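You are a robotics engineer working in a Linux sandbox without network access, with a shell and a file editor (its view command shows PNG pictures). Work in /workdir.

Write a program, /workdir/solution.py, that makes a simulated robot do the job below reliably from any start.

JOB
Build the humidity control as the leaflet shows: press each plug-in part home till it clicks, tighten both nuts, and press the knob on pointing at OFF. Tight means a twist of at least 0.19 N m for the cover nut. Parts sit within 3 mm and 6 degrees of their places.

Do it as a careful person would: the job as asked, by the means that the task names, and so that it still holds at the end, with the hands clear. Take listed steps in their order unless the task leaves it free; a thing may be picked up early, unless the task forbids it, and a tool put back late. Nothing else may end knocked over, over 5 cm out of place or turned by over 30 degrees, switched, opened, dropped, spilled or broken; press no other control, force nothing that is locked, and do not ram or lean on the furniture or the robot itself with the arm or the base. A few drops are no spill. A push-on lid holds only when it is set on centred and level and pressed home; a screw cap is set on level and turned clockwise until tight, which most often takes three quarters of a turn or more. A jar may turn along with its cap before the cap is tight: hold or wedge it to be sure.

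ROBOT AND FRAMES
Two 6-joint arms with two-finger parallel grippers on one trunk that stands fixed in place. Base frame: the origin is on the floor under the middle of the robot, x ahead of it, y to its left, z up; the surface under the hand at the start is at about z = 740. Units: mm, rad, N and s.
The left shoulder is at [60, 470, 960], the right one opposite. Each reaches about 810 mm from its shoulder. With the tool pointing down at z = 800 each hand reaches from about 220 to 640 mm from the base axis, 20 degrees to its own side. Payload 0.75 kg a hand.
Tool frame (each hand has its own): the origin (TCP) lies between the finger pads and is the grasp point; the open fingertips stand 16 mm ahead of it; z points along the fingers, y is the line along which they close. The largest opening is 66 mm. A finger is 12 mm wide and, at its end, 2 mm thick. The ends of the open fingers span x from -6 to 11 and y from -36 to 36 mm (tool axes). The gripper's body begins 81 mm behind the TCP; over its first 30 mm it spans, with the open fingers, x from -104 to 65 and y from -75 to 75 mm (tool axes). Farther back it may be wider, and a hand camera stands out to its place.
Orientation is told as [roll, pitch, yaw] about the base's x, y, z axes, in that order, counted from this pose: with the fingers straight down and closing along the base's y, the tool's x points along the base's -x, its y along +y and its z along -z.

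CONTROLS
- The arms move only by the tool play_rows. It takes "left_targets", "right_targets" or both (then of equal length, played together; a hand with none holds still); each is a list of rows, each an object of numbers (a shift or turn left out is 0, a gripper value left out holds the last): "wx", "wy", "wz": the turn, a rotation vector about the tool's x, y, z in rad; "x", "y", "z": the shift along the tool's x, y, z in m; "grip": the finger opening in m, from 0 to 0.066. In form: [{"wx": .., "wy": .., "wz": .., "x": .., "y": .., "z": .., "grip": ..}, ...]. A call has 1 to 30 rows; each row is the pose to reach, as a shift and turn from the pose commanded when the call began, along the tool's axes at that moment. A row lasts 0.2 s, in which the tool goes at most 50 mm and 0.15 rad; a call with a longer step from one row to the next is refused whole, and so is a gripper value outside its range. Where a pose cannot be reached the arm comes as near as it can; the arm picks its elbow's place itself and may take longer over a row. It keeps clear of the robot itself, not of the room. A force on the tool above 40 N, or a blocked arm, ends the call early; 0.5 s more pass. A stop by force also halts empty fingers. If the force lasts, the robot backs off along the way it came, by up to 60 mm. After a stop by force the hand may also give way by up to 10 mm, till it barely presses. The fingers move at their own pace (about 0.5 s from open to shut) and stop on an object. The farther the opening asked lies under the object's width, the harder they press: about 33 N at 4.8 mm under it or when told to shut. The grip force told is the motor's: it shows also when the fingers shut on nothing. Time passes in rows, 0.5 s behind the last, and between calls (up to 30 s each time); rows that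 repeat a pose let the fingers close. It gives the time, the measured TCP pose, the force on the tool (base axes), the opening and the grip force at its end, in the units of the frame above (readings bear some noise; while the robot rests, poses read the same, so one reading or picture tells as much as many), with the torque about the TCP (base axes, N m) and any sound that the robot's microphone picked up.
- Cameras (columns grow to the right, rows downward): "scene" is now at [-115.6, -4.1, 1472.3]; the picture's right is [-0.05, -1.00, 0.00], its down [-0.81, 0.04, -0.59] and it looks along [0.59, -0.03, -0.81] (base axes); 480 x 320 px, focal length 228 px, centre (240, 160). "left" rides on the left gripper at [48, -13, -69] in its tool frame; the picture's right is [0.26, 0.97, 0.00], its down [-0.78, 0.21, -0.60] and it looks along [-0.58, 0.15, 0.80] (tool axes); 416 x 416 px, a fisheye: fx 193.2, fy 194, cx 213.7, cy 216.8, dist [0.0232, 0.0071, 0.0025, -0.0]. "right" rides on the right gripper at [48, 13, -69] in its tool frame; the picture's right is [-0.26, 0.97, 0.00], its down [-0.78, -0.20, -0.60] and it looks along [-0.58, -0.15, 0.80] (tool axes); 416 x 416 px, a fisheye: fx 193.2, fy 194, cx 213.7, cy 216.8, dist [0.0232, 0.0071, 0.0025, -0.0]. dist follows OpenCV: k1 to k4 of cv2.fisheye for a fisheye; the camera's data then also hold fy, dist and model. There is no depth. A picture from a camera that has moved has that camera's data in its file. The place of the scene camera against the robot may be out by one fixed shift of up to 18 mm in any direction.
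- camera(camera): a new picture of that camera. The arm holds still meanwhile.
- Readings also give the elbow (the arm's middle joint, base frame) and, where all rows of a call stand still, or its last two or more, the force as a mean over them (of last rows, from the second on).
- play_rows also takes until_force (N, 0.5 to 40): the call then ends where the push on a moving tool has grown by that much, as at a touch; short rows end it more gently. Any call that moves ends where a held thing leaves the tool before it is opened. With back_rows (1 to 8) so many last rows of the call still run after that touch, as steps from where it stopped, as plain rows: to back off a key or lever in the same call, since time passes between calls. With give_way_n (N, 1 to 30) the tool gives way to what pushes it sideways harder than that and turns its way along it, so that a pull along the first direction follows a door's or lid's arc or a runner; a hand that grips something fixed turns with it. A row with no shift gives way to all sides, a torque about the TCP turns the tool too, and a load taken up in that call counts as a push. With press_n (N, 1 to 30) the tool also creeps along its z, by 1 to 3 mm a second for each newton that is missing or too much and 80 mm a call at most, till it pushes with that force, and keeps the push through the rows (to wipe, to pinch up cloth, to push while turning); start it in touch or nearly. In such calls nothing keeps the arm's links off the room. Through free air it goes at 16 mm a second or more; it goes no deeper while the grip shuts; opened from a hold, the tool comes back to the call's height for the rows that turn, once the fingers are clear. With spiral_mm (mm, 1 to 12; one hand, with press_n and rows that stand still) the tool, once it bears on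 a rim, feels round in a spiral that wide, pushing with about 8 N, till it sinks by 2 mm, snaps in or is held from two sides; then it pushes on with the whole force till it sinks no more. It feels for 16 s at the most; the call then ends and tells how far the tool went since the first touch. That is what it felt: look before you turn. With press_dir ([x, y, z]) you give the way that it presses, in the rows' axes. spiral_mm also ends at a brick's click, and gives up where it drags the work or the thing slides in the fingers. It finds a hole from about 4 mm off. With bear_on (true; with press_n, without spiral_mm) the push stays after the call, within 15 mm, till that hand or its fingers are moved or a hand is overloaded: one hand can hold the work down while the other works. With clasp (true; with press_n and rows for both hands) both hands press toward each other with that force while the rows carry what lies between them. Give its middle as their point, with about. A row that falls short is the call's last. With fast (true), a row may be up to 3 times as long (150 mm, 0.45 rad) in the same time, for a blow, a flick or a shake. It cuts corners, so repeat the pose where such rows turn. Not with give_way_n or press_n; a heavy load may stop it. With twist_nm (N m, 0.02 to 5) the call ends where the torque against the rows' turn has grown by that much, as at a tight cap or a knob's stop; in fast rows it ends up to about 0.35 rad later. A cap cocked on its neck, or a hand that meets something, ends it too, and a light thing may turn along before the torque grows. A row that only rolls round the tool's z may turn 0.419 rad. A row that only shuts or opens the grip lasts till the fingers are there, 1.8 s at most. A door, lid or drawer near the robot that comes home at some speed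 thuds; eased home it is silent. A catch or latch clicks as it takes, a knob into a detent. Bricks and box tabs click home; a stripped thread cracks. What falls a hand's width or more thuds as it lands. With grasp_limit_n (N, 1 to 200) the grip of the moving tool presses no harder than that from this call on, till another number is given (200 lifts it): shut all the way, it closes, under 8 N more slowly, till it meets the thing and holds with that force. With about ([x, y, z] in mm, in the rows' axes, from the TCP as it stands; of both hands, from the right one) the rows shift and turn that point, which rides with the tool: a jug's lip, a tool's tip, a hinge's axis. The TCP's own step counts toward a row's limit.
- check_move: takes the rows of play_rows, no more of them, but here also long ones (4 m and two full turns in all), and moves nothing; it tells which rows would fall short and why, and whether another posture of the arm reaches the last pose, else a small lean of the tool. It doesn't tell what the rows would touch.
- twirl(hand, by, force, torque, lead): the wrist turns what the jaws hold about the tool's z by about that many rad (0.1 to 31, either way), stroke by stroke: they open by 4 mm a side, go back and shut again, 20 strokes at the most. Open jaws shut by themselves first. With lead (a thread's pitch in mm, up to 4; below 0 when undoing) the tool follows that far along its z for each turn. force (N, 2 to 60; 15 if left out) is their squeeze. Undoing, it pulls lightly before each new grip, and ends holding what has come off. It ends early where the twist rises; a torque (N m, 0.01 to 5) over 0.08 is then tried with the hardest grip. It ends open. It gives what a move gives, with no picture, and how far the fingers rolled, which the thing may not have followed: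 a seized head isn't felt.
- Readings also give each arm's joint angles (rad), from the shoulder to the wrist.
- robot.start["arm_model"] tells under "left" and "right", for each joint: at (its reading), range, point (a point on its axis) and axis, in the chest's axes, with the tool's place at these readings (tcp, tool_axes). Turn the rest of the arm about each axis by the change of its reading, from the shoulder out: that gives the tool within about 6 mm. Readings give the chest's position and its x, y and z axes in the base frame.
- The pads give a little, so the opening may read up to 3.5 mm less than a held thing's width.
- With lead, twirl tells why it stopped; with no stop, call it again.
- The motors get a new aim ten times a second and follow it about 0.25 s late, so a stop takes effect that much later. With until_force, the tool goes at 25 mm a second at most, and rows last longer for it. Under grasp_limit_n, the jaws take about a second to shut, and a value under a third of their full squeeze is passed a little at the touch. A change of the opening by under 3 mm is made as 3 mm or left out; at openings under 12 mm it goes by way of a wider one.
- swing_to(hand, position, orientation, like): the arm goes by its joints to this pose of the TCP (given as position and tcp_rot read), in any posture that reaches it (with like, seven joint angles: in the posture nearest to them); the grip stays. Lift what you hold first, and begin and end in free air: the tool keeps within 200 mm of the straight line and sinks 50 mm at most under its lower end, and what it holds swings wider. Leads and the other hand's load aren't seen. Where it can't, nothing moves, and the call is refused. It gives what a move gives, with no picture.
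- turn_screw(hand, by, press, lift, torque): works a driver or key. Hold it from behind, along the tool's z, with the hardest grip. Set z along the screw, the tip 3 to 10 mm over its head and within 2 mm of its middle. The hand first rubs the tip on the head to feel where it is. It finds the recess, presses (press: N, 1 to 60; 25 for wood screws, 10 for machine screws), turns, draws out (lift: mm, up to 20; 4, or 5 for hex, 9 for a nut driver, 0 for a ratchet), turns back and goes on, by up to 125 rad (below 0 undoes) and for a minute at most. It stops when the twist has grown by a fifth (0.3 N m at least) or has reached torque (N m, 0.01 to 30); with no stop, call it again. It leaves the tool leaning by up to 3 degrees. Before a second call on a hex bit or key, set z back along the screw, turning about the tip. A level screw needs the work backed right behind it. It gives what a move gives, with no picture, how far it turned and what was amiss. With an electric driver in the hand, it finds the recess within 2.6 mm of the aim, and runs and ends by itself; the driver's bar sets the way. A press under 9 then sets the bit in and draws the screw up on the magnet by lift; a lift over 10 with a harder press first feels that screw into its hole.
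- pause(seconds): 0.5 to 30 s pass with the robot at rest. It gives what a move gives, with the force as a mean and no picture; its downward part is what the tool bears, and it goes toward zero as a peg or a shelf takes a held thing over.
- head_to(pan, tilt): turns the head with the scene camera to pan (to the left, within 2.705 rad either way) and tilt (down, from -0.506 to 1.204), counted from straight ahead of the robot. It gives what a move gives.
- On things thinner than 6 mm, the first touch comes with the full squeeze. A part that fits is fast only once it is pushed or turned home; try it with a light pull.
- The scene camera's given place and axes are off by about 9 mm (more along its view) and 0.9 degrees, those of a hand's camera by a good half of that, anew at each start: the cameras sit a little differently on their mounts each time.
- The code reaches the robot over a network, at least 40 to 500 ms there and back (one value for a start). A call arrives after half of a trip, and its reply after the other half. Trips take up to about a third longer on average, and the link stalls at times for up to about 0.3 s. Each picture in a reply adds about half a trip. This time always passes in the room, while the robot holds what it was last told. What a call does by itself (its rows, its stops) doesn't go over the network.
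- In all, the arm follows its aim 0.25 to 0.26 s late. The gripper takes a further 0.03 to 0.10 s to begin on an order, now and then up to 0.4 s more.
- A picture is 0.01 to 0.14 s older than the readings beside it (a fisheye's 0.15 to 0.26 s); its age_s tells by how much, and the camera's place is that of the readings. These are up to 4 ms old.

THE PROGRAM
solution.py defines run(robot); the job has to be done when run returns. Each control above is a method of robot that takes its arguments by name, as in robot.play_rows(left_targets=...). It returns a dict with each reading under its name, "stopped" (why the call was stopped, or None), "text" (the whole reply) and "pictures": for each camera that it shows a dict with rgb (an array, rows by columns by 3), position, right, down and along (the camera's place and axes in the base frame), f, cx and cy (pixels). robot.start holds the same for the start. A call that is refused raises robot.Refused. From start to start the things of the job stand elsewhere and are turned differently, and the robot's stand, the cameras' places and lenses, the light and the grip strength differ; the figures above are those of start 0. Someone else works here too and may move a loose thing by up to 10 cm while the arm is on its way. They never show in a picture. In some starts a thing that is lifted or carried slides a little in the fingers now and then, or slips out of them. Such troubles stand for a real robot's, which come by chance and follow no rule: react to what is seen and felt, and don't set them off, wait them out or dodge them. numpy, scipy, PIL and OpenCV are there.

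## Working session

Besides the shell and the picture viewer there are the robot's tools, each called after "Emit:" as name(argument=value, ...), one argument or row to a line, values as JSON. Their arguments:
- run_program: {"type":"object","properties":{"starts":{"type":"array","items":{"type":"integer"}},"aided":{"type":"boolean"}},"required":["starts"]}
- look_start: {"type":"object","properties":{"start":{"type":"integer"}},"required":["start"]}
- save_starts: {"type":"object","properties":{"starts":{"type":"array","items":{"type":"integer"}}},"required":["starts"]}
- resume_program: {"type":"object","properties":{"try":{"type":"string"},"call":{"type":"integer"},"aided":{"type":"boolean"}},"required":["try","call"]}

Start 0 reads:
time: 0.0
left_position: [328.0, 131.3, 1031.7]
left_tcp_rot: [0.014, 0.009, -0.003]
left_contact_force: [0.1, -0.2, 0.6]
left_wrist_torque: [0.03, -0.03, 0.0]
left_opening: 65.9
left_gripper_force: 0.1
left_joint angles: [0.902, 0.262, 0.0, 1.319, 0.0, 1.578, 0.897]
left_elbow: [143.8, 364.1, 1233.9]
right_position: [258.7, -127.5, 1082.6]
right_tcp_rot: [-0.012, 0.009, 0.003]
right_contact_force: [-0.3, 0.2, -0.2]
right_wrist_torque: [-0.01, 0.03, -0.01]
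right_opening: 65.9
right_gripper_force: 0.0
right_joint angles: [1.044, 0.14, 0.0, 1.318, 0.002, 1.698, 1.04]
right_elbow: [111.0, -383.0, 1248.9]
chest position: [0.3, -0.1, 959.9]
chest axes: [[1.0, 0.0, 0.0], [0.0, 1.0, 0.0], [0.0, 0.0, 1.0]]
head pan, tilt: [-0.045, 0.939]
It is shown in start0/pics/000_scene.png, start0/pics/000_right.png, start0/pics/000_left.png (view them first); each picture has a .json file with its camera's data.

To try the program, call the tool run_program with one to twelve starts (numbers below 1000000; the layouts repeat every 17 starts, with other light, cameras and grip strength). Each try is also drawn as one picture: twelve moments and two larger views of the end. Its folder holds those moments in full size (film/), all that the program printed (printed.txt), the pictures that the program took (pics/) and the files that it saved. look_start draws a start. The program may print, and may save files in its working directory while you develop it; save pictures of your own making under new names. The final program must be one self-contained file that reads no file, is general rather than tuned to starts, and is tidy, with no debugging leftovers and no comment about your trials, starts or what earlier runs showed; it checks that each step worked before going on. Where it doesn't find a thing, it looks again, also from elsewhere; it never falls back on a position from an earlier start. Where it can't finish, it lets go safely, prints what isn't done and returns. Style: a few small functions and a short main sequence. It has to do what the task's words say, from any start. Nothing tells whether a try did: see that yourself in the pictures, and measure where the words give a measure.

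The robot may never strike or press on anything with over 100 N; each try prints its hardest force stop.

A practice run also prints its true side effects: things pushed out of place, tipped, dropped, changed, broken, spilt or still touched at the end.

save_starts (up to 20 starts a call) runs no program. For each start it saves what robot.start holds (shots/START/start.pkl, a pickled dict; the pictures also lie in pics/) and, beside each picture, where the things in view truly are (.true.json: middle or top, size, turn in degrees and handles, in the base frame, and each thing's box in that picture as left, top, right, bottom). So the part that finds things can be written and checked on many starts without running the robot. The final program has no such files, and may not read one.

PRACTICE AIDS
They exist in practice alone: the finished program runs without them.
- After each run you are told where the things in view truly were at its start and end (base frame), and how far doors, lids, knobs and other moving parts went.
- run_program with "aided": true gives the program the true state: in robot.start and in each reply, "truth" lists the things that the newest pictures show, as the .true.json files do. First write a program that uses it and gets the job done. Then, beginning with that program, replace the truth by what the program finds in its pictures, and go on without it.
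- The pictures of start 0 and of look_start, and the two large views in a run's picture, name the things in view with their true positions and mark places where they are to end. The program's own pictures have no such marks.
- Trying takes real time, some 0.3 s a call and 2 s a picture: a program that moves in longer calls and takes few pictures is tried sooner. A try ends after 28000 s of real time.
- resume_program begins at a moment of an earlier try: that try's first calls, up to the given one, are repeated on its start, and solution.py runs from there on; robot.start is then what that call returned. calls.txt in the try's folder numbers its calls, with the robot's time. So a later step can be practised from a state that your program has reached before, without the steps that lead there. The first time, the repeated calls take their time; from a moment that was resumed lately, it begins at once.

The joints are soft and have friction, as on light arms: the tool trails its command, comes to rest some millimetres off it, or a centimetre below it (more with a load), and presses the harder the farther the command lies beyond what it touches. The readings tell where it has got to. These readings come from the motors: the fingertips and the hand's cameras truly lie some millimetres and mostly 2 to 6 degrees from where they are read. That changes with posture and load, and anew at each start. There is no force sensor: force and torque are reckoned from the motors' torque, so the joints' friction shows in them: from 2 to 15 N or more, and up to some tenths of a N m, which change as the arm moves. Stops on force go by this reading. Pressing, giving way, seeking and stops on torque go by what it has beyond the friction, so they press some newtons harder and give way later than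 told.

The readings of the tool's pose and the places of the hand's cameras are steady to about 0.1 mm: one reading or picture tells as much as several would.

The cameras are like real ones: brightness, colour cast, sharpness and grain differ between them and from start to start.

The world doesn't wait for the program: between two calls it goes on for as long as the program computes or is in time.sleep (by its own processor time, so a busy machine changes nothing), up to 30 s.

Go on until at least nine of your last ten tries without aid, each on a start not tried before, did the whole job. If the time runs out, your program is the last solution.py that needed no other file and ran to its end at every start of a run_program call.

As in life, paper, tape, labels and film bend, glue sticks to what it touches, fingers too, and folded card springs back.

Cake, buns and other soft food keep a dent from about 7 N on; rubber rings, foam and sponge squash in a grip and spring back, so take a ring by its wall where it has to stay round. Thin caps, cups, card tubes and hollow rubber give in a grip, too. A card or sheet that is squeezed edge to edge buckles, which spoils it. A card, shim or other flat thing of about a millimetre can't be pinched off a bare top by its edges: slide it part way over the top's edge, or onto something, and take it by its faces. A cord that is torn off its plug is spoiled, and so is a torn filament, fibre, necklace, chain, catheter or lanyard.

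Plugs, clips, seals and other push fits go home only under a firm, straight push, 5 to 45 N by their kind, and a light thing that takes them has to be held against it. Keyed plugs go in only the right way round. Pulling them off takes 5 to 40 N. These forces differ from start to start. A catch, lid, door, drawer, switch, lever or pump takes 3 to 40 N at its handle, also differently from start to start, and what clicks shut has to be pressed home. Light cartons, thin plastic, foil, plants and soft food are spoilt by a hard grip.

```bash
cd /workdir; ls -laR . | head -50; for f in start0/pics/*.json; do echo $f; cat $f; echo; done; nproc; free -g; python3 -c "import cv2, scipy, numpy; print(cv2.__version__, scipy.__version__, numpy.__version__)"; python3 --version
```

```text
.:
total 16
drwxr-xr-x  4 agent agent 4096 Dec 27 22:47 .
drwxr-xr-x 22 root  root  4096 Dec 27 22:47 ..
drwxr-xr-x  2 agent agent 4096 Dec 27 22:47 pics
drwxr-xr-x  3 agent agent 4096 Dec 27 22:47 start0

./pics:
total 8
drwxr-xr-x 2 agent agent 4096 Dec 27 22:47 .
drwxr-xr-x 4 agent agent 4096 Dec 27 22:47 ..

./start0:
total 12
drwxr-xr-x 3 agent agent 4096 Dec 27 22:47 .
drwxr-xr-x 4 agent agent 4096 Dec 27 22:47 ..
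drwxr-xr-x 2 agent agent 4096 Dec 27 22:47 pics

./start0/pics:
total 788
drwxr-xr-x 2 agent agent   4096 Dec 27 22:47 .
drwxr-xr-x 3 agent agent   4096 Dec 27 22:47 ..
-rw-r--r-- 1 agent agent    269 Jan  1  1970 000_left.json
-rw-r--r-- 1 agent agent 241866 Jan  1  1970 000_left.png
-rw-r--r-- 1 agent agent    270 Jan  1  1970 000_right.json
-rw-r--r-- 1 agent agent 267629 Jan  1  1970 000_right.png
-rw-r--r-- 1 agent agent    196 Jan  1  1970 000_scene.json
-rw-r--r-- 1 agent agent 266431 Jan  1  1970 000_scene.png
start0/pics/000_left.json
{"position": [280.5, 117.5, 1101.1], "right": [-0.2527, 0.9674, 0.0138], "down": [0.7822, 0.1959, 0.5914], "along": [0.5694, 0.1603, -0.8063], "f": 193.2, "cx": 213.7, "cy": 216.8, "fy": 194.0, "dist": [0.0232, 0.0071, 0.0025, -0.0], "model": "fisheye", "age_s": 0.182}
start0/pics/000_right.json
{"position": [212.0, -114.8, 1152.4], "right": [0.2516, 0.9677, -0.0159], "down": [0.7821, -0.1936, 0.5923], "along": [0.57, -0.1615, -0.8055], "f": 193.2, "cx": 213.7, "cy": 216.8, "fy": 194.0, "dist": [0.0232, 0.0071, 0.0025, -0.0], "model": "fisheye", "age_s": 0.208}
start0/pics/000_scene.json
{"position": [-115.6, -4.1, 1472.3], "right": [-0.0454, -0.999, 0.0], "down": [-0.8066, 0.0366, -0.5899], "along": [0.5893, -0.0268, -0.8075], "f": 227.5, "cx": 240.0, "cy": 160.0, "age_s": 0.027}
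2
               total        used        free      shared  buff/cache   available
Mem:               3           0           3           0           0           3
Swap:              0           0           0
4.12.0 1.16.1 2.3.5
Python 3.13.15
```

View /workdir/start0/pics/000_scene.png

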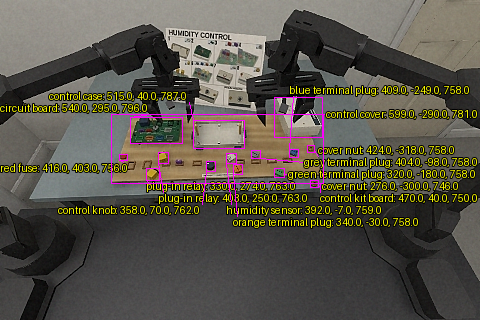

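View /workdir/start0/pics/000_right.png

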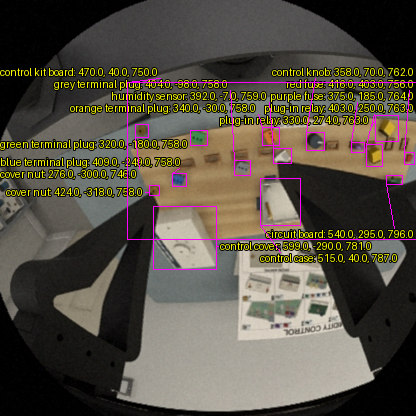

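View /workdir/start0/pics/000_left.png

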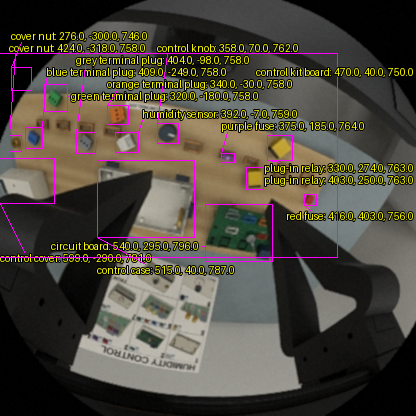

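Emit:
save_starts(
  starts=[0,1,2,3,4,5,6,7,8,9,10,11,12,13,14,15,16],
)

```text
shots/0: start.pkl, pics/000_scene.true.json, pics/000_right.true.json, pics/000_left.true.json
shots/1: start.pkl, pics/000_scene.true.json, pics/000_right.true.json, pics/000_left.true.json
shots/2: start.pkl, pics/000_scene.true.json, pics/000_right.true.json, pics/000_left.true.json
shots/3: start.pkl, pics/000_scene.true.json, pics/000_right.true.json, pics/000_left.true.json
shots/4: start.pkl, pics/000_scene.true.json, pics/000_right.true.json, pics/000_left.true.json
shots/5: start.pkl, pics/000_scene.true.json, pics/000_right.true.json, pics/000_left.true.json
shots/6: start.pkl, pics/000_scene.true.json, pics/000_right.true.json, pics/000_left.true.json
shots/7: start.pkl, pics/000_scene.true.json, pics/000_right.true.json, pics/000_left.true.json
shots/8: start.pkl, pics/000_scene.true.json, pics/000_right.true.json, pics/000_left.true.json
shots/9: start.pkl, pics/000_scene.true.json, pics/000_right.true.json, pics/000_left.true.json
shots/10: start.pkl, pics/000_scene.true.json, pics/000_right.true.json, pics/000_left.true.json
shots/11: start.pkl, pics/000_scene.true.json, pics/000_right.true.json, pics/000_left.true.json
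shots/12: start.pkl, pics/000_scene.true.json, pics/000_right.true.json, pics/000_left.true.json
shots/13: start.pkl, pics/000_scene.true.json, pics/000_right.true.json, pics/000_left.true.json
shots/14: start.pkl, pics/000_scene.true.json, pics/000_right.true.json, pics/000_left.true.json
shots/15: start.pkl, pics/000_scene.true.json, pics/000_right.true.json, pics/000_left.true.json
shots/16: start.pkl, pics/000_scene.true.json, pics/000_right.true.json, pics/000_left.true.json
```

```bash
cd /workdir; ls -la shots/0 shots/0/pics; cat shots/0/pics/000_scene.true.json; python3 -c "
import pickle
d=pickle.load(open('shots/0/start.pkl','rb'))
for k,v in d.items():
    if k=='pictures':
        for c,p in v.items(): print(c,{a:(b.shape if hasattr(b,'shape') and a=='rgb' else b) for a,b in p.items()})
    else: print(k,':',v)
"
```

```text
shots/0:
total 1484
drwxr-xr-x  3 agent agent    4096 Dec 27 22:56 .
drwxr-xr-x 19 agent agent    4096 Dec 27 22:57 ..
drwxr-xr-x  2 agent agent    4096 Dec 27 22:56 pics
-rw-r--r--  1 agent agent 1504075 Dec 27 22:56 start.pkl

shots/0/pics:
total 768
drwxr-xr-x 2 agent agent   4096 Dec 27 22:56 .
drwxr-xr-x 3 agent agent   4096 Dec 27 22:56 ..
-rw-r--r-- 1 agent agent    269 Jan  1  1970 000_left.json
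-rw-r--r-- 1 agent agent 225407 Jan  1  1970 000_left.png
-rw-r--r-- 1 agent agent   2783 Jan  1  1970 000_left.true.json
-rw-r--r-- 1 agent agent    270 Jan  1  1970 000_right.json
-rw-r--r-- 1 agent agent 258629 Jan  1  1970 000_right.png
-rw-r--r-- 1 agent agent   2800 Jan  1  1970 000_right.true.json
-rw-r--r-- 1 agent agent    196 Jan  1  1970 000_scene.json
-rw-r--r-- 1 agent agent 260256 Jan  1  1970 000_scene.png
-rw-r--r-- 1 agent agent   2771 Jan  1  1970 000_scene.true.json
{"time_s": 0.0, "things": [{"name": "circuit board", "centre": [540.0, 295.0, 796.0], "size": [190.0, 120.0, 72.0], "yaw": -90.0, "tilt": 0, "foot_top_z": [760.0, 832.0], "box": [130, 117, 182, 143]}, {"name": "control cover", "centre": [599.0, -290.0, 781.0], "size": [208.0, 138.0, 63.0], "yaw": 6.0, "tilt": 5, "foot_top_z": [740.0, 822.0], "box": [274, 97, 322, 137]}, {"name": "plug-in relay", "centre": [330.0, 274.0, 763.0], "size": [22.0, 28.0, 35.0], "yaw": 74.0, "tilt": 90, "foot_top_z": [752.0, 774.0], "box": [146, 168, 159, 180]}, {"name": "plug-in relay", "centre": [403.0, 250.0, 763.0], "size": [22.0, 28.0, 35.0], "yaw": 20.0, "tilt": 90, "foot_top_z": [752.0, 774.0], "box": [158, 152, 168, 163]}, {"name": "purple fuse", "centre": [375.0, 185.0, 764.0], "size": [22.0, 9.0, 24.0], "yaw": -90.0, "tilt": 0, "foot_top_z": [752.0, 776.0]}, {"name": "red fuse", "centre": [416.0, 403.0, 756.0], "size": [22.0, 9.0, 24.0], "yaw": 2.0, "tilt": 90, "foot_top_z": [752.0, 761.0], "box": [119, 154, 127, 160]}, {"name": "humidity sensor", "centre": [392.0, -7.0, 759.0], "size": [26.0, 14.0, 32.0], "yaw": -146.0, "tilt": 90, "foot_top_z": [752.0, 766.0], "box": [226, 153, 236, 163]}, {"name": "green terminal plug", "centre": [320.0, -180.0, 758.0], "size": [28.0, 13.0, 26.0], "yaw": -120.0, "tilt":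 90, "foot_top_z": [752.0, 765.0], "box": [274, 168, 284, 177]}, {"name": "orange terminal plug", "centre": [340.0, -30.0, 758.0], "size": [28.0, 13.0, 26.0], "yaw": 19.0, "tilt": 90, "foot_top_z": [752.0, 765.0], "box": [233, 164, 242, 174]}, {"name": "blue terminal plug", "centre": [409.0, -249.0, 758.0], "size": [28.0, 13.0, 26.0], "yaw": -117.0, "tilt": 90, "foot_top_z": [752.0, 765.0], "box": [289, 149, 298, 157]}, {"name": "grey terminal plug", "centre": [404.0, -98.0, 758.0], "size": [28.0, 13.0, 26.0], "yaw": 60.0, "tilt": 90, "foot_top_z": [752.0, 765.0], "box": [251, 150, 260, 158]}, {"name": "cover nut", "centre": [424.0, -318.0, 758.0], "size": [25.0, 25.0, 13.0], "yaw": 8.0, "tilt": 0, "foot_top_z": [752.0, 765.0], "box": [307, 145, 314, 152]}, {"name": "cover nut", "centre": [276.0, -300.0, 746.0], "size": [25.0, 25.0, 13.0], "yaw": 165.0, "tilt": 180, "foot_top_z": [740.0, 753.0], "box": [310, 180, 318, 187]}, {"name": "control knob", "centre": [358.0, 70.0, 762.0], "size": [32.0, 32.0, 20.0], "yaw": -96.0, "tilt": 0, "foot_top_z": [752.0, 772.0], "box": [206, 161, 215, 171]}, {"name": "control kit board", "centre": [470.0, 40.0, 750.0], "size": [760.0, 320.0, 20.0], "yaw": -90.0, "tilt": 0, "foot_top_z": [740.0, 760.0], "box": [111, 114, 323, 183]}, {"name": "control case", "centre": [515.0, 40.0, 787.0], "size": [200.0, 130.0, 71.0], "yaw": -90.0, "tilt": 0, "foot_top_z": [752.0, 823.0], "box": [193, 120, 244, 148]}]}stopped : None
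text : time: 0.0
left_position: [328.0, 131.3, 1031.7]
left_tcp_rot: [0.014, 0.009, -0.003]
left_contact_force: [0.1, -0.2, 0.6]
left_wrist_torque: [0.03, -0.03, 0.0]
left_opening: 65.9
left_gripper_force: 0.1
left_joint angles: [0.902, 0.262, 0.0, 1.319, 0.0, 1.578, 0.897]
left_elbow: [143.8, 364.1, 1233.9]
right_position: [258.7, -127.5, 1082.6]
right_tcp_rot: [-0.012, 0.009, 0.003]
right_contact_force: [-0.3, 0.2, -0.2]
right_wrist_torque: [-0.01, 0.03, -0.01]
right_opening: 65.9
right_gripper_force: 0.0
right_joint angles: [1.044, 0.14, 0.0, 1.318, 0.002, 1.698, 1.04]
right_elbow: [111.0, -383.0, 1248.9]
chest position: [0.3, -0.1, 959.9]
chest axes: [[1.0, 0.0, 0.0], [0.0, 1.0, 0.0], [0.0, 0.0, 1.0]]
head pan, tilt: [-0.045, 0.939]
time : 0.0
left_position : [328.0, 131.3, 1031.7]
left_tcp_rot : [0.014, 0.009, -0.003]
left_contact_force : [0.1, -0.2, 0.6]
left_wrist_torque : [0.03, -0.03, 0.0]
left_opening : 65.9
left_gripper_force : 0.1
left_joint angles : [0.902, 0.262, 0.0, 1.319, 0.0, 1.578, 0.897]
left_elbow : [143.8, 364.1, 1233.9]
right_position : [258.7, -127.5, 1082.6]
right_tcp_rot : [-0.012, 0.009, 0.003]
right_contact_force : [-0.3, 0.2, -0.2]
right_wrist_torque : [-0.01, 0.03, -0.01]
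right_opening : 65.9
right_gripper_force : 0.0
right_joint angles : [1.044, 0.14, 0.0, 1.318, 0.002, 1.698, 1.04]
right_elbow : [111.0, -383.0, 1248.9]
chest position : [0.3, -0.1, 959.9]
chest axes : [[1.0, 0.0, 0.0], [0.0, 1.0, 0.0], [0.0, 0.0, 1.0]]
head pan, tilt : [-0.045, 0.939]
scene {'position': array([-115.6,   -4.1, 1472.3]), 'right': array([-0.0454, -0.999 ,  0.    ]), 'down': array([-0.8066,  0.0366, -0.5899]), 'along': array([ 0.5893, -0.0268, -0.8075]), 'f': 227.5, 'cx': 240.0, 'cy': 160.0, 'age_s': 0.027, 'rgb': (320, 480, 3)}
right {'position': array([ 212. , -114.8, 1152.4]), 'right': array([ 0.2516,  0.9677, -0.0159]), 'down': array([ 0.7821, -0.1936,  0.5923]), 'along': array([ 0.57  , -0.1615, -0.8055]), 'f': 193.2, 'cx': 213.7, 'cy': 216.8, 'fy': 194.0, 'dist': array([ 0.0232,  0.0071,  0.0025, -0.    ]), 'model': 'fisheye', 'age_s': 0.208, 'rgb': (416, 416, 3)}
left {'position': array([ 280.5,  117.5, 1101.1]), 'right': array([-0.2527,  0.9674,  0.0138]), 'down': array([0.7822, 0.1959, 0.5914]), 'along': array([ 0.5694,  0.1603, -0.8063]), 'f': 193.2, 'cx': 213.7, 'cy': 216.8, 'fy': 194.0, 'dist': array([ 0.0232,  0.0071,  0.0025, -0.    ]), 'model': 'fisheye', 'age_s': 0.182, 'rgb': (416, 416, 3)}
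arm_model : {'left': {'at': [0.90181, 0.26197, 0.0, 1.3186, -0.00035, 1.57778, 0.89762], 'range': [[-3.05433, 3.05433], [-1.81514, 1.22173], [0.0, 0.0], [0.03491, 3.10669], [-3.05433, 3.05433], [-1.8326, 2.19911], [-3.05433, 3.05433]], 'point': [[60.0, 470.0, -48.0], [60.0, 470.0, 0.0], [60.0, 470.0, 0.0], [143.9, 363.9, 274.3], [267.9, 207.1, 272.4], [329.9, 128.6, 271.4], [328.9, 130.0, 166.7]], 'axis': [[0.0, 0.0, -1.0], [0.7844, 0.6202, 0.0], [0.0, 0.0, 0.0], [0.7844, 0.6202, 0.0], [-0.6202, 0.7844, 0.0098], [0.7844, 0.6202, 0.0004], [0.01, -0.0134, 0.9999]], 'slides': [False, False, False, False, False, False, False], 'tcp': [328.0, 131.3, 71.7], 'tool_axes': [[-1.0, 0.0033, 0.0093], [0.0035, 0.9999, 0.0134], [-0.0092, 0.0134, -0.9999]]}, 'right': {'at': [1.04423, 0.1405, 0.0, 1.31842, 0.00192, 1.69803, 1.03952], 'range': [[-3.05433, 3.05433], [-1.81514, 1.22173], [0.0, 0.0], [0.03491, 3.10669], [-3.05433, 3.05433], [-1.8326, 2.19911], [-3.05433, 3.05433]], 'point': [[60.0, -470.0, -48.1], [60.0, -470.0, 0.0], [60.0, -470.0, 0.0], [110.7, -382.7, 288.7], [210.6, -210.9, 311.0], [260.6, -125.0, 322.2], [259.6, -126.3, 217.5]], 'axis': [[0.0, 0.0, 1.0], [-0.8645, 0.5026, 0.0], [0.0, 0.0, 0.0], [-0.8645, 0.5026, 0.0], [0.4995, 0.8591, 0.1117], [-0.8646, 0.5025, 0.0018], [-0.0093, -0.0123, -0.9999]], 'slides': [False, False, False, False, False, False, False], 'tcp': [258.8, -127.4, 122.5], 'tool_axes': [[-1.0, -0.0041, 0.0085], [-0.0042, 0.9999, -0.0123], [-0.0085, -0.0123, -0.9999]]}}
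```

```bash
cd /workdir; mkdir -p v; python3 -c "
import cv2,numpy as np
ims=[cv2.imread(f'shots/{i}/pics/000_scene.png') for i in range(17)]
c=[cv2.resize(im[10:210,60:400],None,fx=1.5,fy=1.5,interpolation=cv2.INTER_CUBIC) for im in ims]
c.append(np.zeros_like(c[0]))
cv2.imwrite('v/a.png',np.vstack([np.hstack(c[i*3:i*3+3]) for i in range(3)]))
cv2.imwrite('v/b.png',np.vstack([np.hstack(c[i*3:i*3+3]) for i in range(3,6)]))
cv2.imwrite('v/c.png',cv2.resize(ims[0][10:210,90:350],None,fx=5,fy=5,interpolation=cv2.INTER_CUBIC))
"
python3 -c "
import json
for i in range(17):
    T={}
    print('---',i)
    seen=set()
    for c in ['scene','left','right']:
        for t in json.load(open(f'shots/{i}/pics/000_{c}.true.json'))['things']:
            k=(t['name'],tuple(t['centre']))
            if k in seen: continue
            seen.add(k); print('  ',t['name'],t['centre'],t['size'],t['yaw'],t['tilt'],t['foot_top_z'])
" > truth_all.txt; head -120 truth_all.txt
```

```text
--- 0
   circuit board [540.0, 295.0, 796.0] [190.0, 120.0, 72.0] -90.0 0 [760.0, 832.0]
   control cover [599.0, -290.0, 781.0] [208.0, 138.0, 63.0] 6.0 5 [740.0, 822.0]
   plug-in relay [330.0, 274.0, 763.0] [22.0, 28.0, 35.0] 74.0 90 [752.0, 774.0]
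   plug-in relay [403.0, 250.0, 763.0] [22.0, 28.0, 35.0] 20.0 90 [752.0, 774.0]
   purple fuse [375.0, 185.0, 764.0] [22.0, 9.0, 24.0] -90.0 0 [752.0, 776.0]
   red fuse [416.0, 403.0, 756.0] [22.0, 9.0, 24.0] 2.0 90 [752.0, 761.0]
   humidity sensor [392.0, -7.0, 759.0] [26.0, 14.0, 32.0] -146.0 90 [752.0, 766.0]
   green terminal plug [320.0, -180.0, 758.0] [28.0, 13.0, 26.0] -120.0 90 [752.0, 765.0]
   orange terminal plug [340.0, -30.0, 758.0] [28.0, 13.0, 26.0] 19.0 90 [752.0, 765.0]
   blue terminal plug [409.0, -249.0, 758.0] [28.0, 13.0, 26.0] -117.0 90 [752.0, 765.0]
   grey terminal plug [404.0, -98.0, 758.0] [28.0, 13.0, 26.0] 60.0 90 [752.0, 765.0]
   cover nut [424.0, -318.0, 758.0] [25.0, 25.0, 13.0] 8.0 0 [752.0, 765.0]
   cover nut [276.0, -300.0, 746.0] [25.0, 25.0, 13.0] 165.0 180 [740.0, 753.0]
   control knob [358.0, 70.0, 762.0] [32.0, 32.0, 20.0] -96.0 0 [752.0, 772.0]
   control kit board [470.0, 40.0, 750.0] [760.0, 320.0, 20.0] -90.0 0 [740.0, 760.0]
   control case [515.0, 40.0, 787.0] [200.0, 130.0, 71.0] -90.0 0 [752.0, 823.0]
--- 1
   circuit board [540.0, 245.0, 796.0] [190.0, 120.0, 72.0] -90.0 0 [760.0, 832.0]
   control cover [560.0, -345.0, 782.0] [208.0, 138.0, 63.0] 4.0 5 [740.0, 824.0]
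   plug-in relay [333.0, 289.0, 763.0] [22.0, 28.0, 35.0] 163.0 90 [752.0, 774.0]
   plug-in relay [448.0, 144.0, 763.0] [22.0, 28.0, 35.0] -54.0 90 [752.0, 774.0]
   purple fuse [355.0, 101.0, 756.0] [22.0, 9.0, 24.0] 122.0 90 [752.0, 761.0]
   red fuse [348.0, -87.0, 756.0] [22.0, 9.0, 24.0] -67.0 90 [752.0, 761.0]
   humidity sensor [411.0, 52.0, 759.0] [26.0, 14.0, 32.0] -135.0 90 [752.0, 766.0]
   green terminal plug [337.0, -196.0, 758.0] [28.0, 13.0, 26.0] -154.0 90 [752.0, 765.0]
   orange terminal plug [300.0, -7.0, 753.0] [28.0, 13.0, 26.0] 49.0 68 [738.0, 769.0]
   blue terminal plug [331.0, -279.0, 758.0] [28.0, 13.0, 26.0] 139.0 90 [752.0, 765.0]
   grey terminal plug [404.0, -83.0, 758.0] [28.0, 13.0, 26.0] -112.0 90 [752.0, 765.0]
   cover nut [415.0, -335.0, 758.0] [25.0, 25.0, 13.0] -90.0 0 [752.0, 765.0]
   cover nut [362.0, -379.0, 758.0] [25.0, 25.0, 13.0] 21.0 0 [752.0, 765.0]
   control knob [375.0, -10.0, 762.0] [32.0, 32.0, 20.0] -20.0 0 [752.0, 772.0]
   control kit board [470.0, -10.0, 750.0] [760.0, 320.0, 20.0] -90.0 0 [740.0, 760.0]
   control case [515.0, -10.0, 787.0] [200.0, 130.0, 71.0] -90.0 0 [752.0, 823.0]
--- 2
   circuit board [590.0, 195.0, 796.0] [190.0, 120.0, 72.0] -90.0 0 [760.0, 832.0]
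   control cover [557.0, -296.0, 783.0] [208.0, 138.0, 63.0] -90.0 0 [752.0, 815.0]
   plug-in relay [486.0, 129.0, 763.0] [22.0, 28.0, 35.0] 50.0 90 [752.0, 774.0]
   plug-in relay [501.0, 251.0, 763.0] [22.0, 28.0, 35.0] -92.0 90 [752.0, 774.0]
   purple fuse [429.0, 51.0, 756.0] [22.0, 9.0, 24.0] -180.0 90 [752.0, 761.0]
   red fuse [373.0, 207.0, 756.0] [22.0, 9.0, 24.0] -33.0 90 [752.0, 761.0]
   humidity sensor [449.0, -3.0, 759.0] [26.0, 14.0, 32.0] -45.0 90 [752.0, 766.0]
   green terminal plug [389.0, -237.0, 758.0] [28.0, 13.0, 26.0] -90.0 90 [752.0, 765.0]
   orange terminal plug [369.0, -93.0, 758.0] [28.0, 13.0, 26.0] -172.0 90 [752.0, 765.0]
   blue terminal plug [412.0, -354.0, 758.0] [28.0, 13.0, 26.0] -23.0 90 [752.0, 765.0]
   grey terminal plug [377.0, -129.0, 758.0] [28.0, 13.0, 26.0] -5.0 90 [752.0, 765.0]
   cover nut [455.0, -406.0, 758.0] [25.0, 25.0, 13.0] -113.0 0 [752.0, 765.0]
   cover nut [405.0, -385.0, 758.0] [25.0, 25.0, 13.0] -90.0 0 [752.0, 765.0]
   control knob [425.0, -60.0, 762.0] [32.0, 32.0, 20.0] -20.0 0 [752.0, 772.0]
   control kit board [520.0, -60.0, 750.0] [760.0, 320.0, 20.0] -90.0 0 [740.0, 760.0]
   control case [565.0, -60.0, 787.0] [200.0, 130.0, 71.0] -90.0 0 [752.0, 823.0]
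--- 3
   circuit board [590.0, 245.0, 796.0] [190.0, 120.0, 72.0] -90.0 0 [760.0, 832.0]
   control cover [590.0, -265.0, 783.0] [208.0, 138.0, 63.0] -90.0 0 [752.0, 815.0]
   plug-in relay [452.0, 342.0, 763.0] [22.0, 28.0, 35.0] -37.0 90 [752.0, 774.0]
   plug-in relay [604.0, 119.0, 763.0] [22.0, 28.0, 35.0] 63.0 90 [752.0, 774.0]
   purple fuse [425.0, 135.0, 764.0] [22.0, 9.0, 24.0] -90.0 0 [752.0, 776.0]
   red fuse [371.0, -40.0, 756.0] [22.0, 9.0, 24.0] 89.0 90 [752.0, 761.0]
   humidity sensor [533.0, 120.0, 759.0] [26.0, 14.0, 32.0] 131.0 90 [752.0, 766.0]
   green terminal plug [361.0, -199.0, 758.0] [28.0, 13.0, 26.0] -76.0 90 [752.0, 765.0]
   orange terminal plug [367.0, -92.0, 758.0] [28.0, 13.0, 26.0] 134.0 90 [752.0, 765.0]
   blue terminal plug [363.0, -360.0, 758.0] [28.0, 13.0, 26.0] 89.0 90 [752.0, 765.0]
   grey terminal plug [425.0, -150.0, 765.0] [28.0, 13.0, 26.0] -90.0 0 [752.0, 778.0]
   cover nut [482.0, -342.0, 758.0] [25.0, 25.0, 13.0] -69.0 0 [752.0, 765.0]
   cover nut [436.0, -401.0, 749.0] [25.0, 25.0, 13.0] 34.0 33 [734.0, 764.0]
   control knob [451.0, 23.0, 762.0] [32.0, 32.0, 20.0] 171.0 0 [752.0, 772.0]
   control kit board [520.0, -10.0, 750.0] [760.0, 320.0, 20.0] -90.0 0 [740.0, 760.0]
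   control case [565.0, -10.0, 787.0] [200.0, 130.0, 71.0] -90.0 0 [752.0, 823.0]
--- 4
   circuit board [540.0, 195.0, 796.0] [190.0, 120.0, 72.0] -90.0 0 [760.0, 832.0]
   control cover [540.0, -315.0, 783.0] [208.0, 138.0, 63.0] -90.0 0 [752.0, 815.0]
   plug-in relay [378.0, 304.0, 763.0] [22.0, 28.0, 35.0] 33.0 90 [752.0, 774.0]
   plug-in relay [645.0, 213.0, 757.0] [22.0, 28.0, 35.0] -7.0 58 [738.0, 775.0]
   purple fuse [436.0, 68.0, 756.0] [22.0, 9.0, 24.0] 12.0 90 [752.0, 761.0]
   red fuse [444.0, 170.0, 756.0] [22.0, 9.0, 24.0] -133.0 90 [752.0, 761.0]
   humidity sensor [404.0, 30.0, 759.0] [26.0, 14.0, 32.0] -79.0 90 [752.0, 766.0]
   green terminal plug [340.0, -203.0, 758.0] [28.0, 13.0, 26.0] 173.0 90 [752.0, 765.0]
   orange terminal plug [327.0, -92.0, 758.0] [28.0, 13.0, 26.0] -95.0 90 [752.0, 765.0]
   blue terminal plug [314.0, -320.0, 758.0] [28.0, 13.0, 26.0] 18.0 90 [752.0, 765.0]
   grey terminal plug [333.0, -155.0, 758.0] [28.0, 13.0, 26.0] 123.0 90 [752.0, 765.0]
   cover nut [430.0, -418.0, 758.0] [25.0, 25.0, 13.0] 25.0 0 [752.0, 765.0]
   cover nut [313.0, -416.0, 758.0] [25.0, 25.0, 13.0] -122.0 0 [752.0, 765.0]
   control knob [375.0, -60.0, 762.0] [32.0, 32.0, 20.0] -20.0 0 [752.0, 772.0]
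   control case [515.0, -60.0, 787.0] [200.0, 130.0, 71.0] -90.0 0 [752.0, 823.0]
   control kit board [470.0, -60.0, 750.0] [760.0, 320.0, 20.0] -90.0 0 [740.0, 760.0]
--- 5
   circuit board [590.0, 245.0, 796.0] [190.0, 120.0, 72.0] -90.0 0 [760.0, 832.0]
   control cover [613.0, -366.0, 782.0] [208.0, 138.0, 63.0] 160.0 5 [740.0, 824.0]
   plug-in relay [464.0, 283.0, 763.0] [22.0, 28.0, 35.0] 63.0 90 [752.0, 774.0]
   plug-in relay [329.0, 239.0, 754.0] [22.0, 28.0, 35.0] 173.0 90 [740.0, 768.0]
   purple fuse [410.0, 104.0, 756.0] [22.0, 9.0, 24.0] -159.0 90 [752.0, 761.0]
   red fuse [616.0, 119.0, 756.0] [22.0, 9.0, 24.0] 19.0 90 [752.0, 761.0]
   humidity sensor [467.0, 87.0, 759.0] [26.0, 14.0, 32.0] 30.0 90 [752.0, 766.0]
   green terminal plug [350.0, -171.0, 753.0] [28.0, 13.0, 26.0] -169.0 90 [740.0, 767.0]
   orange terminal plug [425.0, -90.0, 765.0] [28.0, 13.0, 26.0] -90.0 0 [752.0, 778.0]
   blue terminal plug [399.0, -246.0, 758.0] [28.0, 13.0, 26.0] 145.0 90 [752.0, 765.0]
   grey terminal plug [425.0, -150.0, 765.0] [28.0, 13.0, 26.0] -90.0 0 [752.0, 778.0]
   cover nut [465.0, -335.0, 758.0] [25.0, 25.0, 13.0] -90.0 0 [752.0, 765.0]
   cover nut [418.0, -365.0, 758.0] [25.0, 25.0, 13.0] 75.0 0 [752.0, 765.0]
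   control knob [443.0, 22.0, 762.0] [32.0, 32.0, 20.0] 106.0 0 [752.0, 772.0]
   control kit board [520.0, -10.0, 750.0] [760.0, 320.0, 20.0] -90.0 0 [740.0, 760.0]
   control case [565.0, -10.0, 787.0] [200.0, 130.0, 71.0] -90.0 0 [752.0, 823.0]
--- 6
   circuit board [540.0, 295.0, 796.0] [190.0, 120.0, 72.0] -90.0 0 [760.0, 832.0]
   control cover [564.0, -245.0, 783.0] [208.0, 138.0, 63.0] 88.0 0 [752.0, 815.0]
   plug-in relay [428.0, 451.0, 754.0] [22.0, 28.0, 35.0] 80.0 90 [740.0, 768.0]
   plug-in relay [452.0, 204.0, 763.0] [22.0, 28.0, 35.0] 77.0 90 [752.0, 774.0]
   purple fuse [355.0, 170.0, 756.0] [22.0, 9.0, 24.0] 1.0 90 [752.0, 761.0]
   red fuse [293.0, 239.0, 744.0] [22.0, 9.0, 24.0] 50.0 90 [740.0, 749.0]
   humidity sensor [409.0, -14.0, 759.0] [26.0, 14.0, 32.0] 36.0 90 [752.0, 766.0]
   green terminal plug [314.0, -168.0, 758.0] [28.0, 13.0, 26.0] 180.0 90 [752.0, 765.0]
   orange terminal plug [342.0, -55.0, 758.0] [28.0, 13.0, 26.0] -47.0 90 [752.0, 765.0]
   blue terminal plug [313.0, -208.0, 758.0] [28.0, 13.0, 26.0] -98.0 90 [752.0, 765.0]
   grey terminal plug [375.0, -100.0, 765.0] [28.0, 13.0, 26.0] -90.0 0 [752.0, 778.0]
   cover nut [404.0, -315.0, 758.0] [25.0, 25.0, 13.0] 28.0 0 [752.0, 765.0]
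   cover nut [359.0, -250.0, 758.0] [25.0, 25.0, 13.0] 149.0 0 [752.0, 765.0]
   control knob [375.0, 40.0, 762.0] [32.0, 32.0, 20.0] -20.0 0 [752.0, 772.0]
   control kit board [470.0, 40.0, 750.0] [760.0, 320.0, 20.0] -90.0 0 [740.0, 760.0]
   control case [515.0, 40.0, 787.0] [200.0, 130.0, 71.0] -90.0 0 [752.0, 823.0]
--- 7
```

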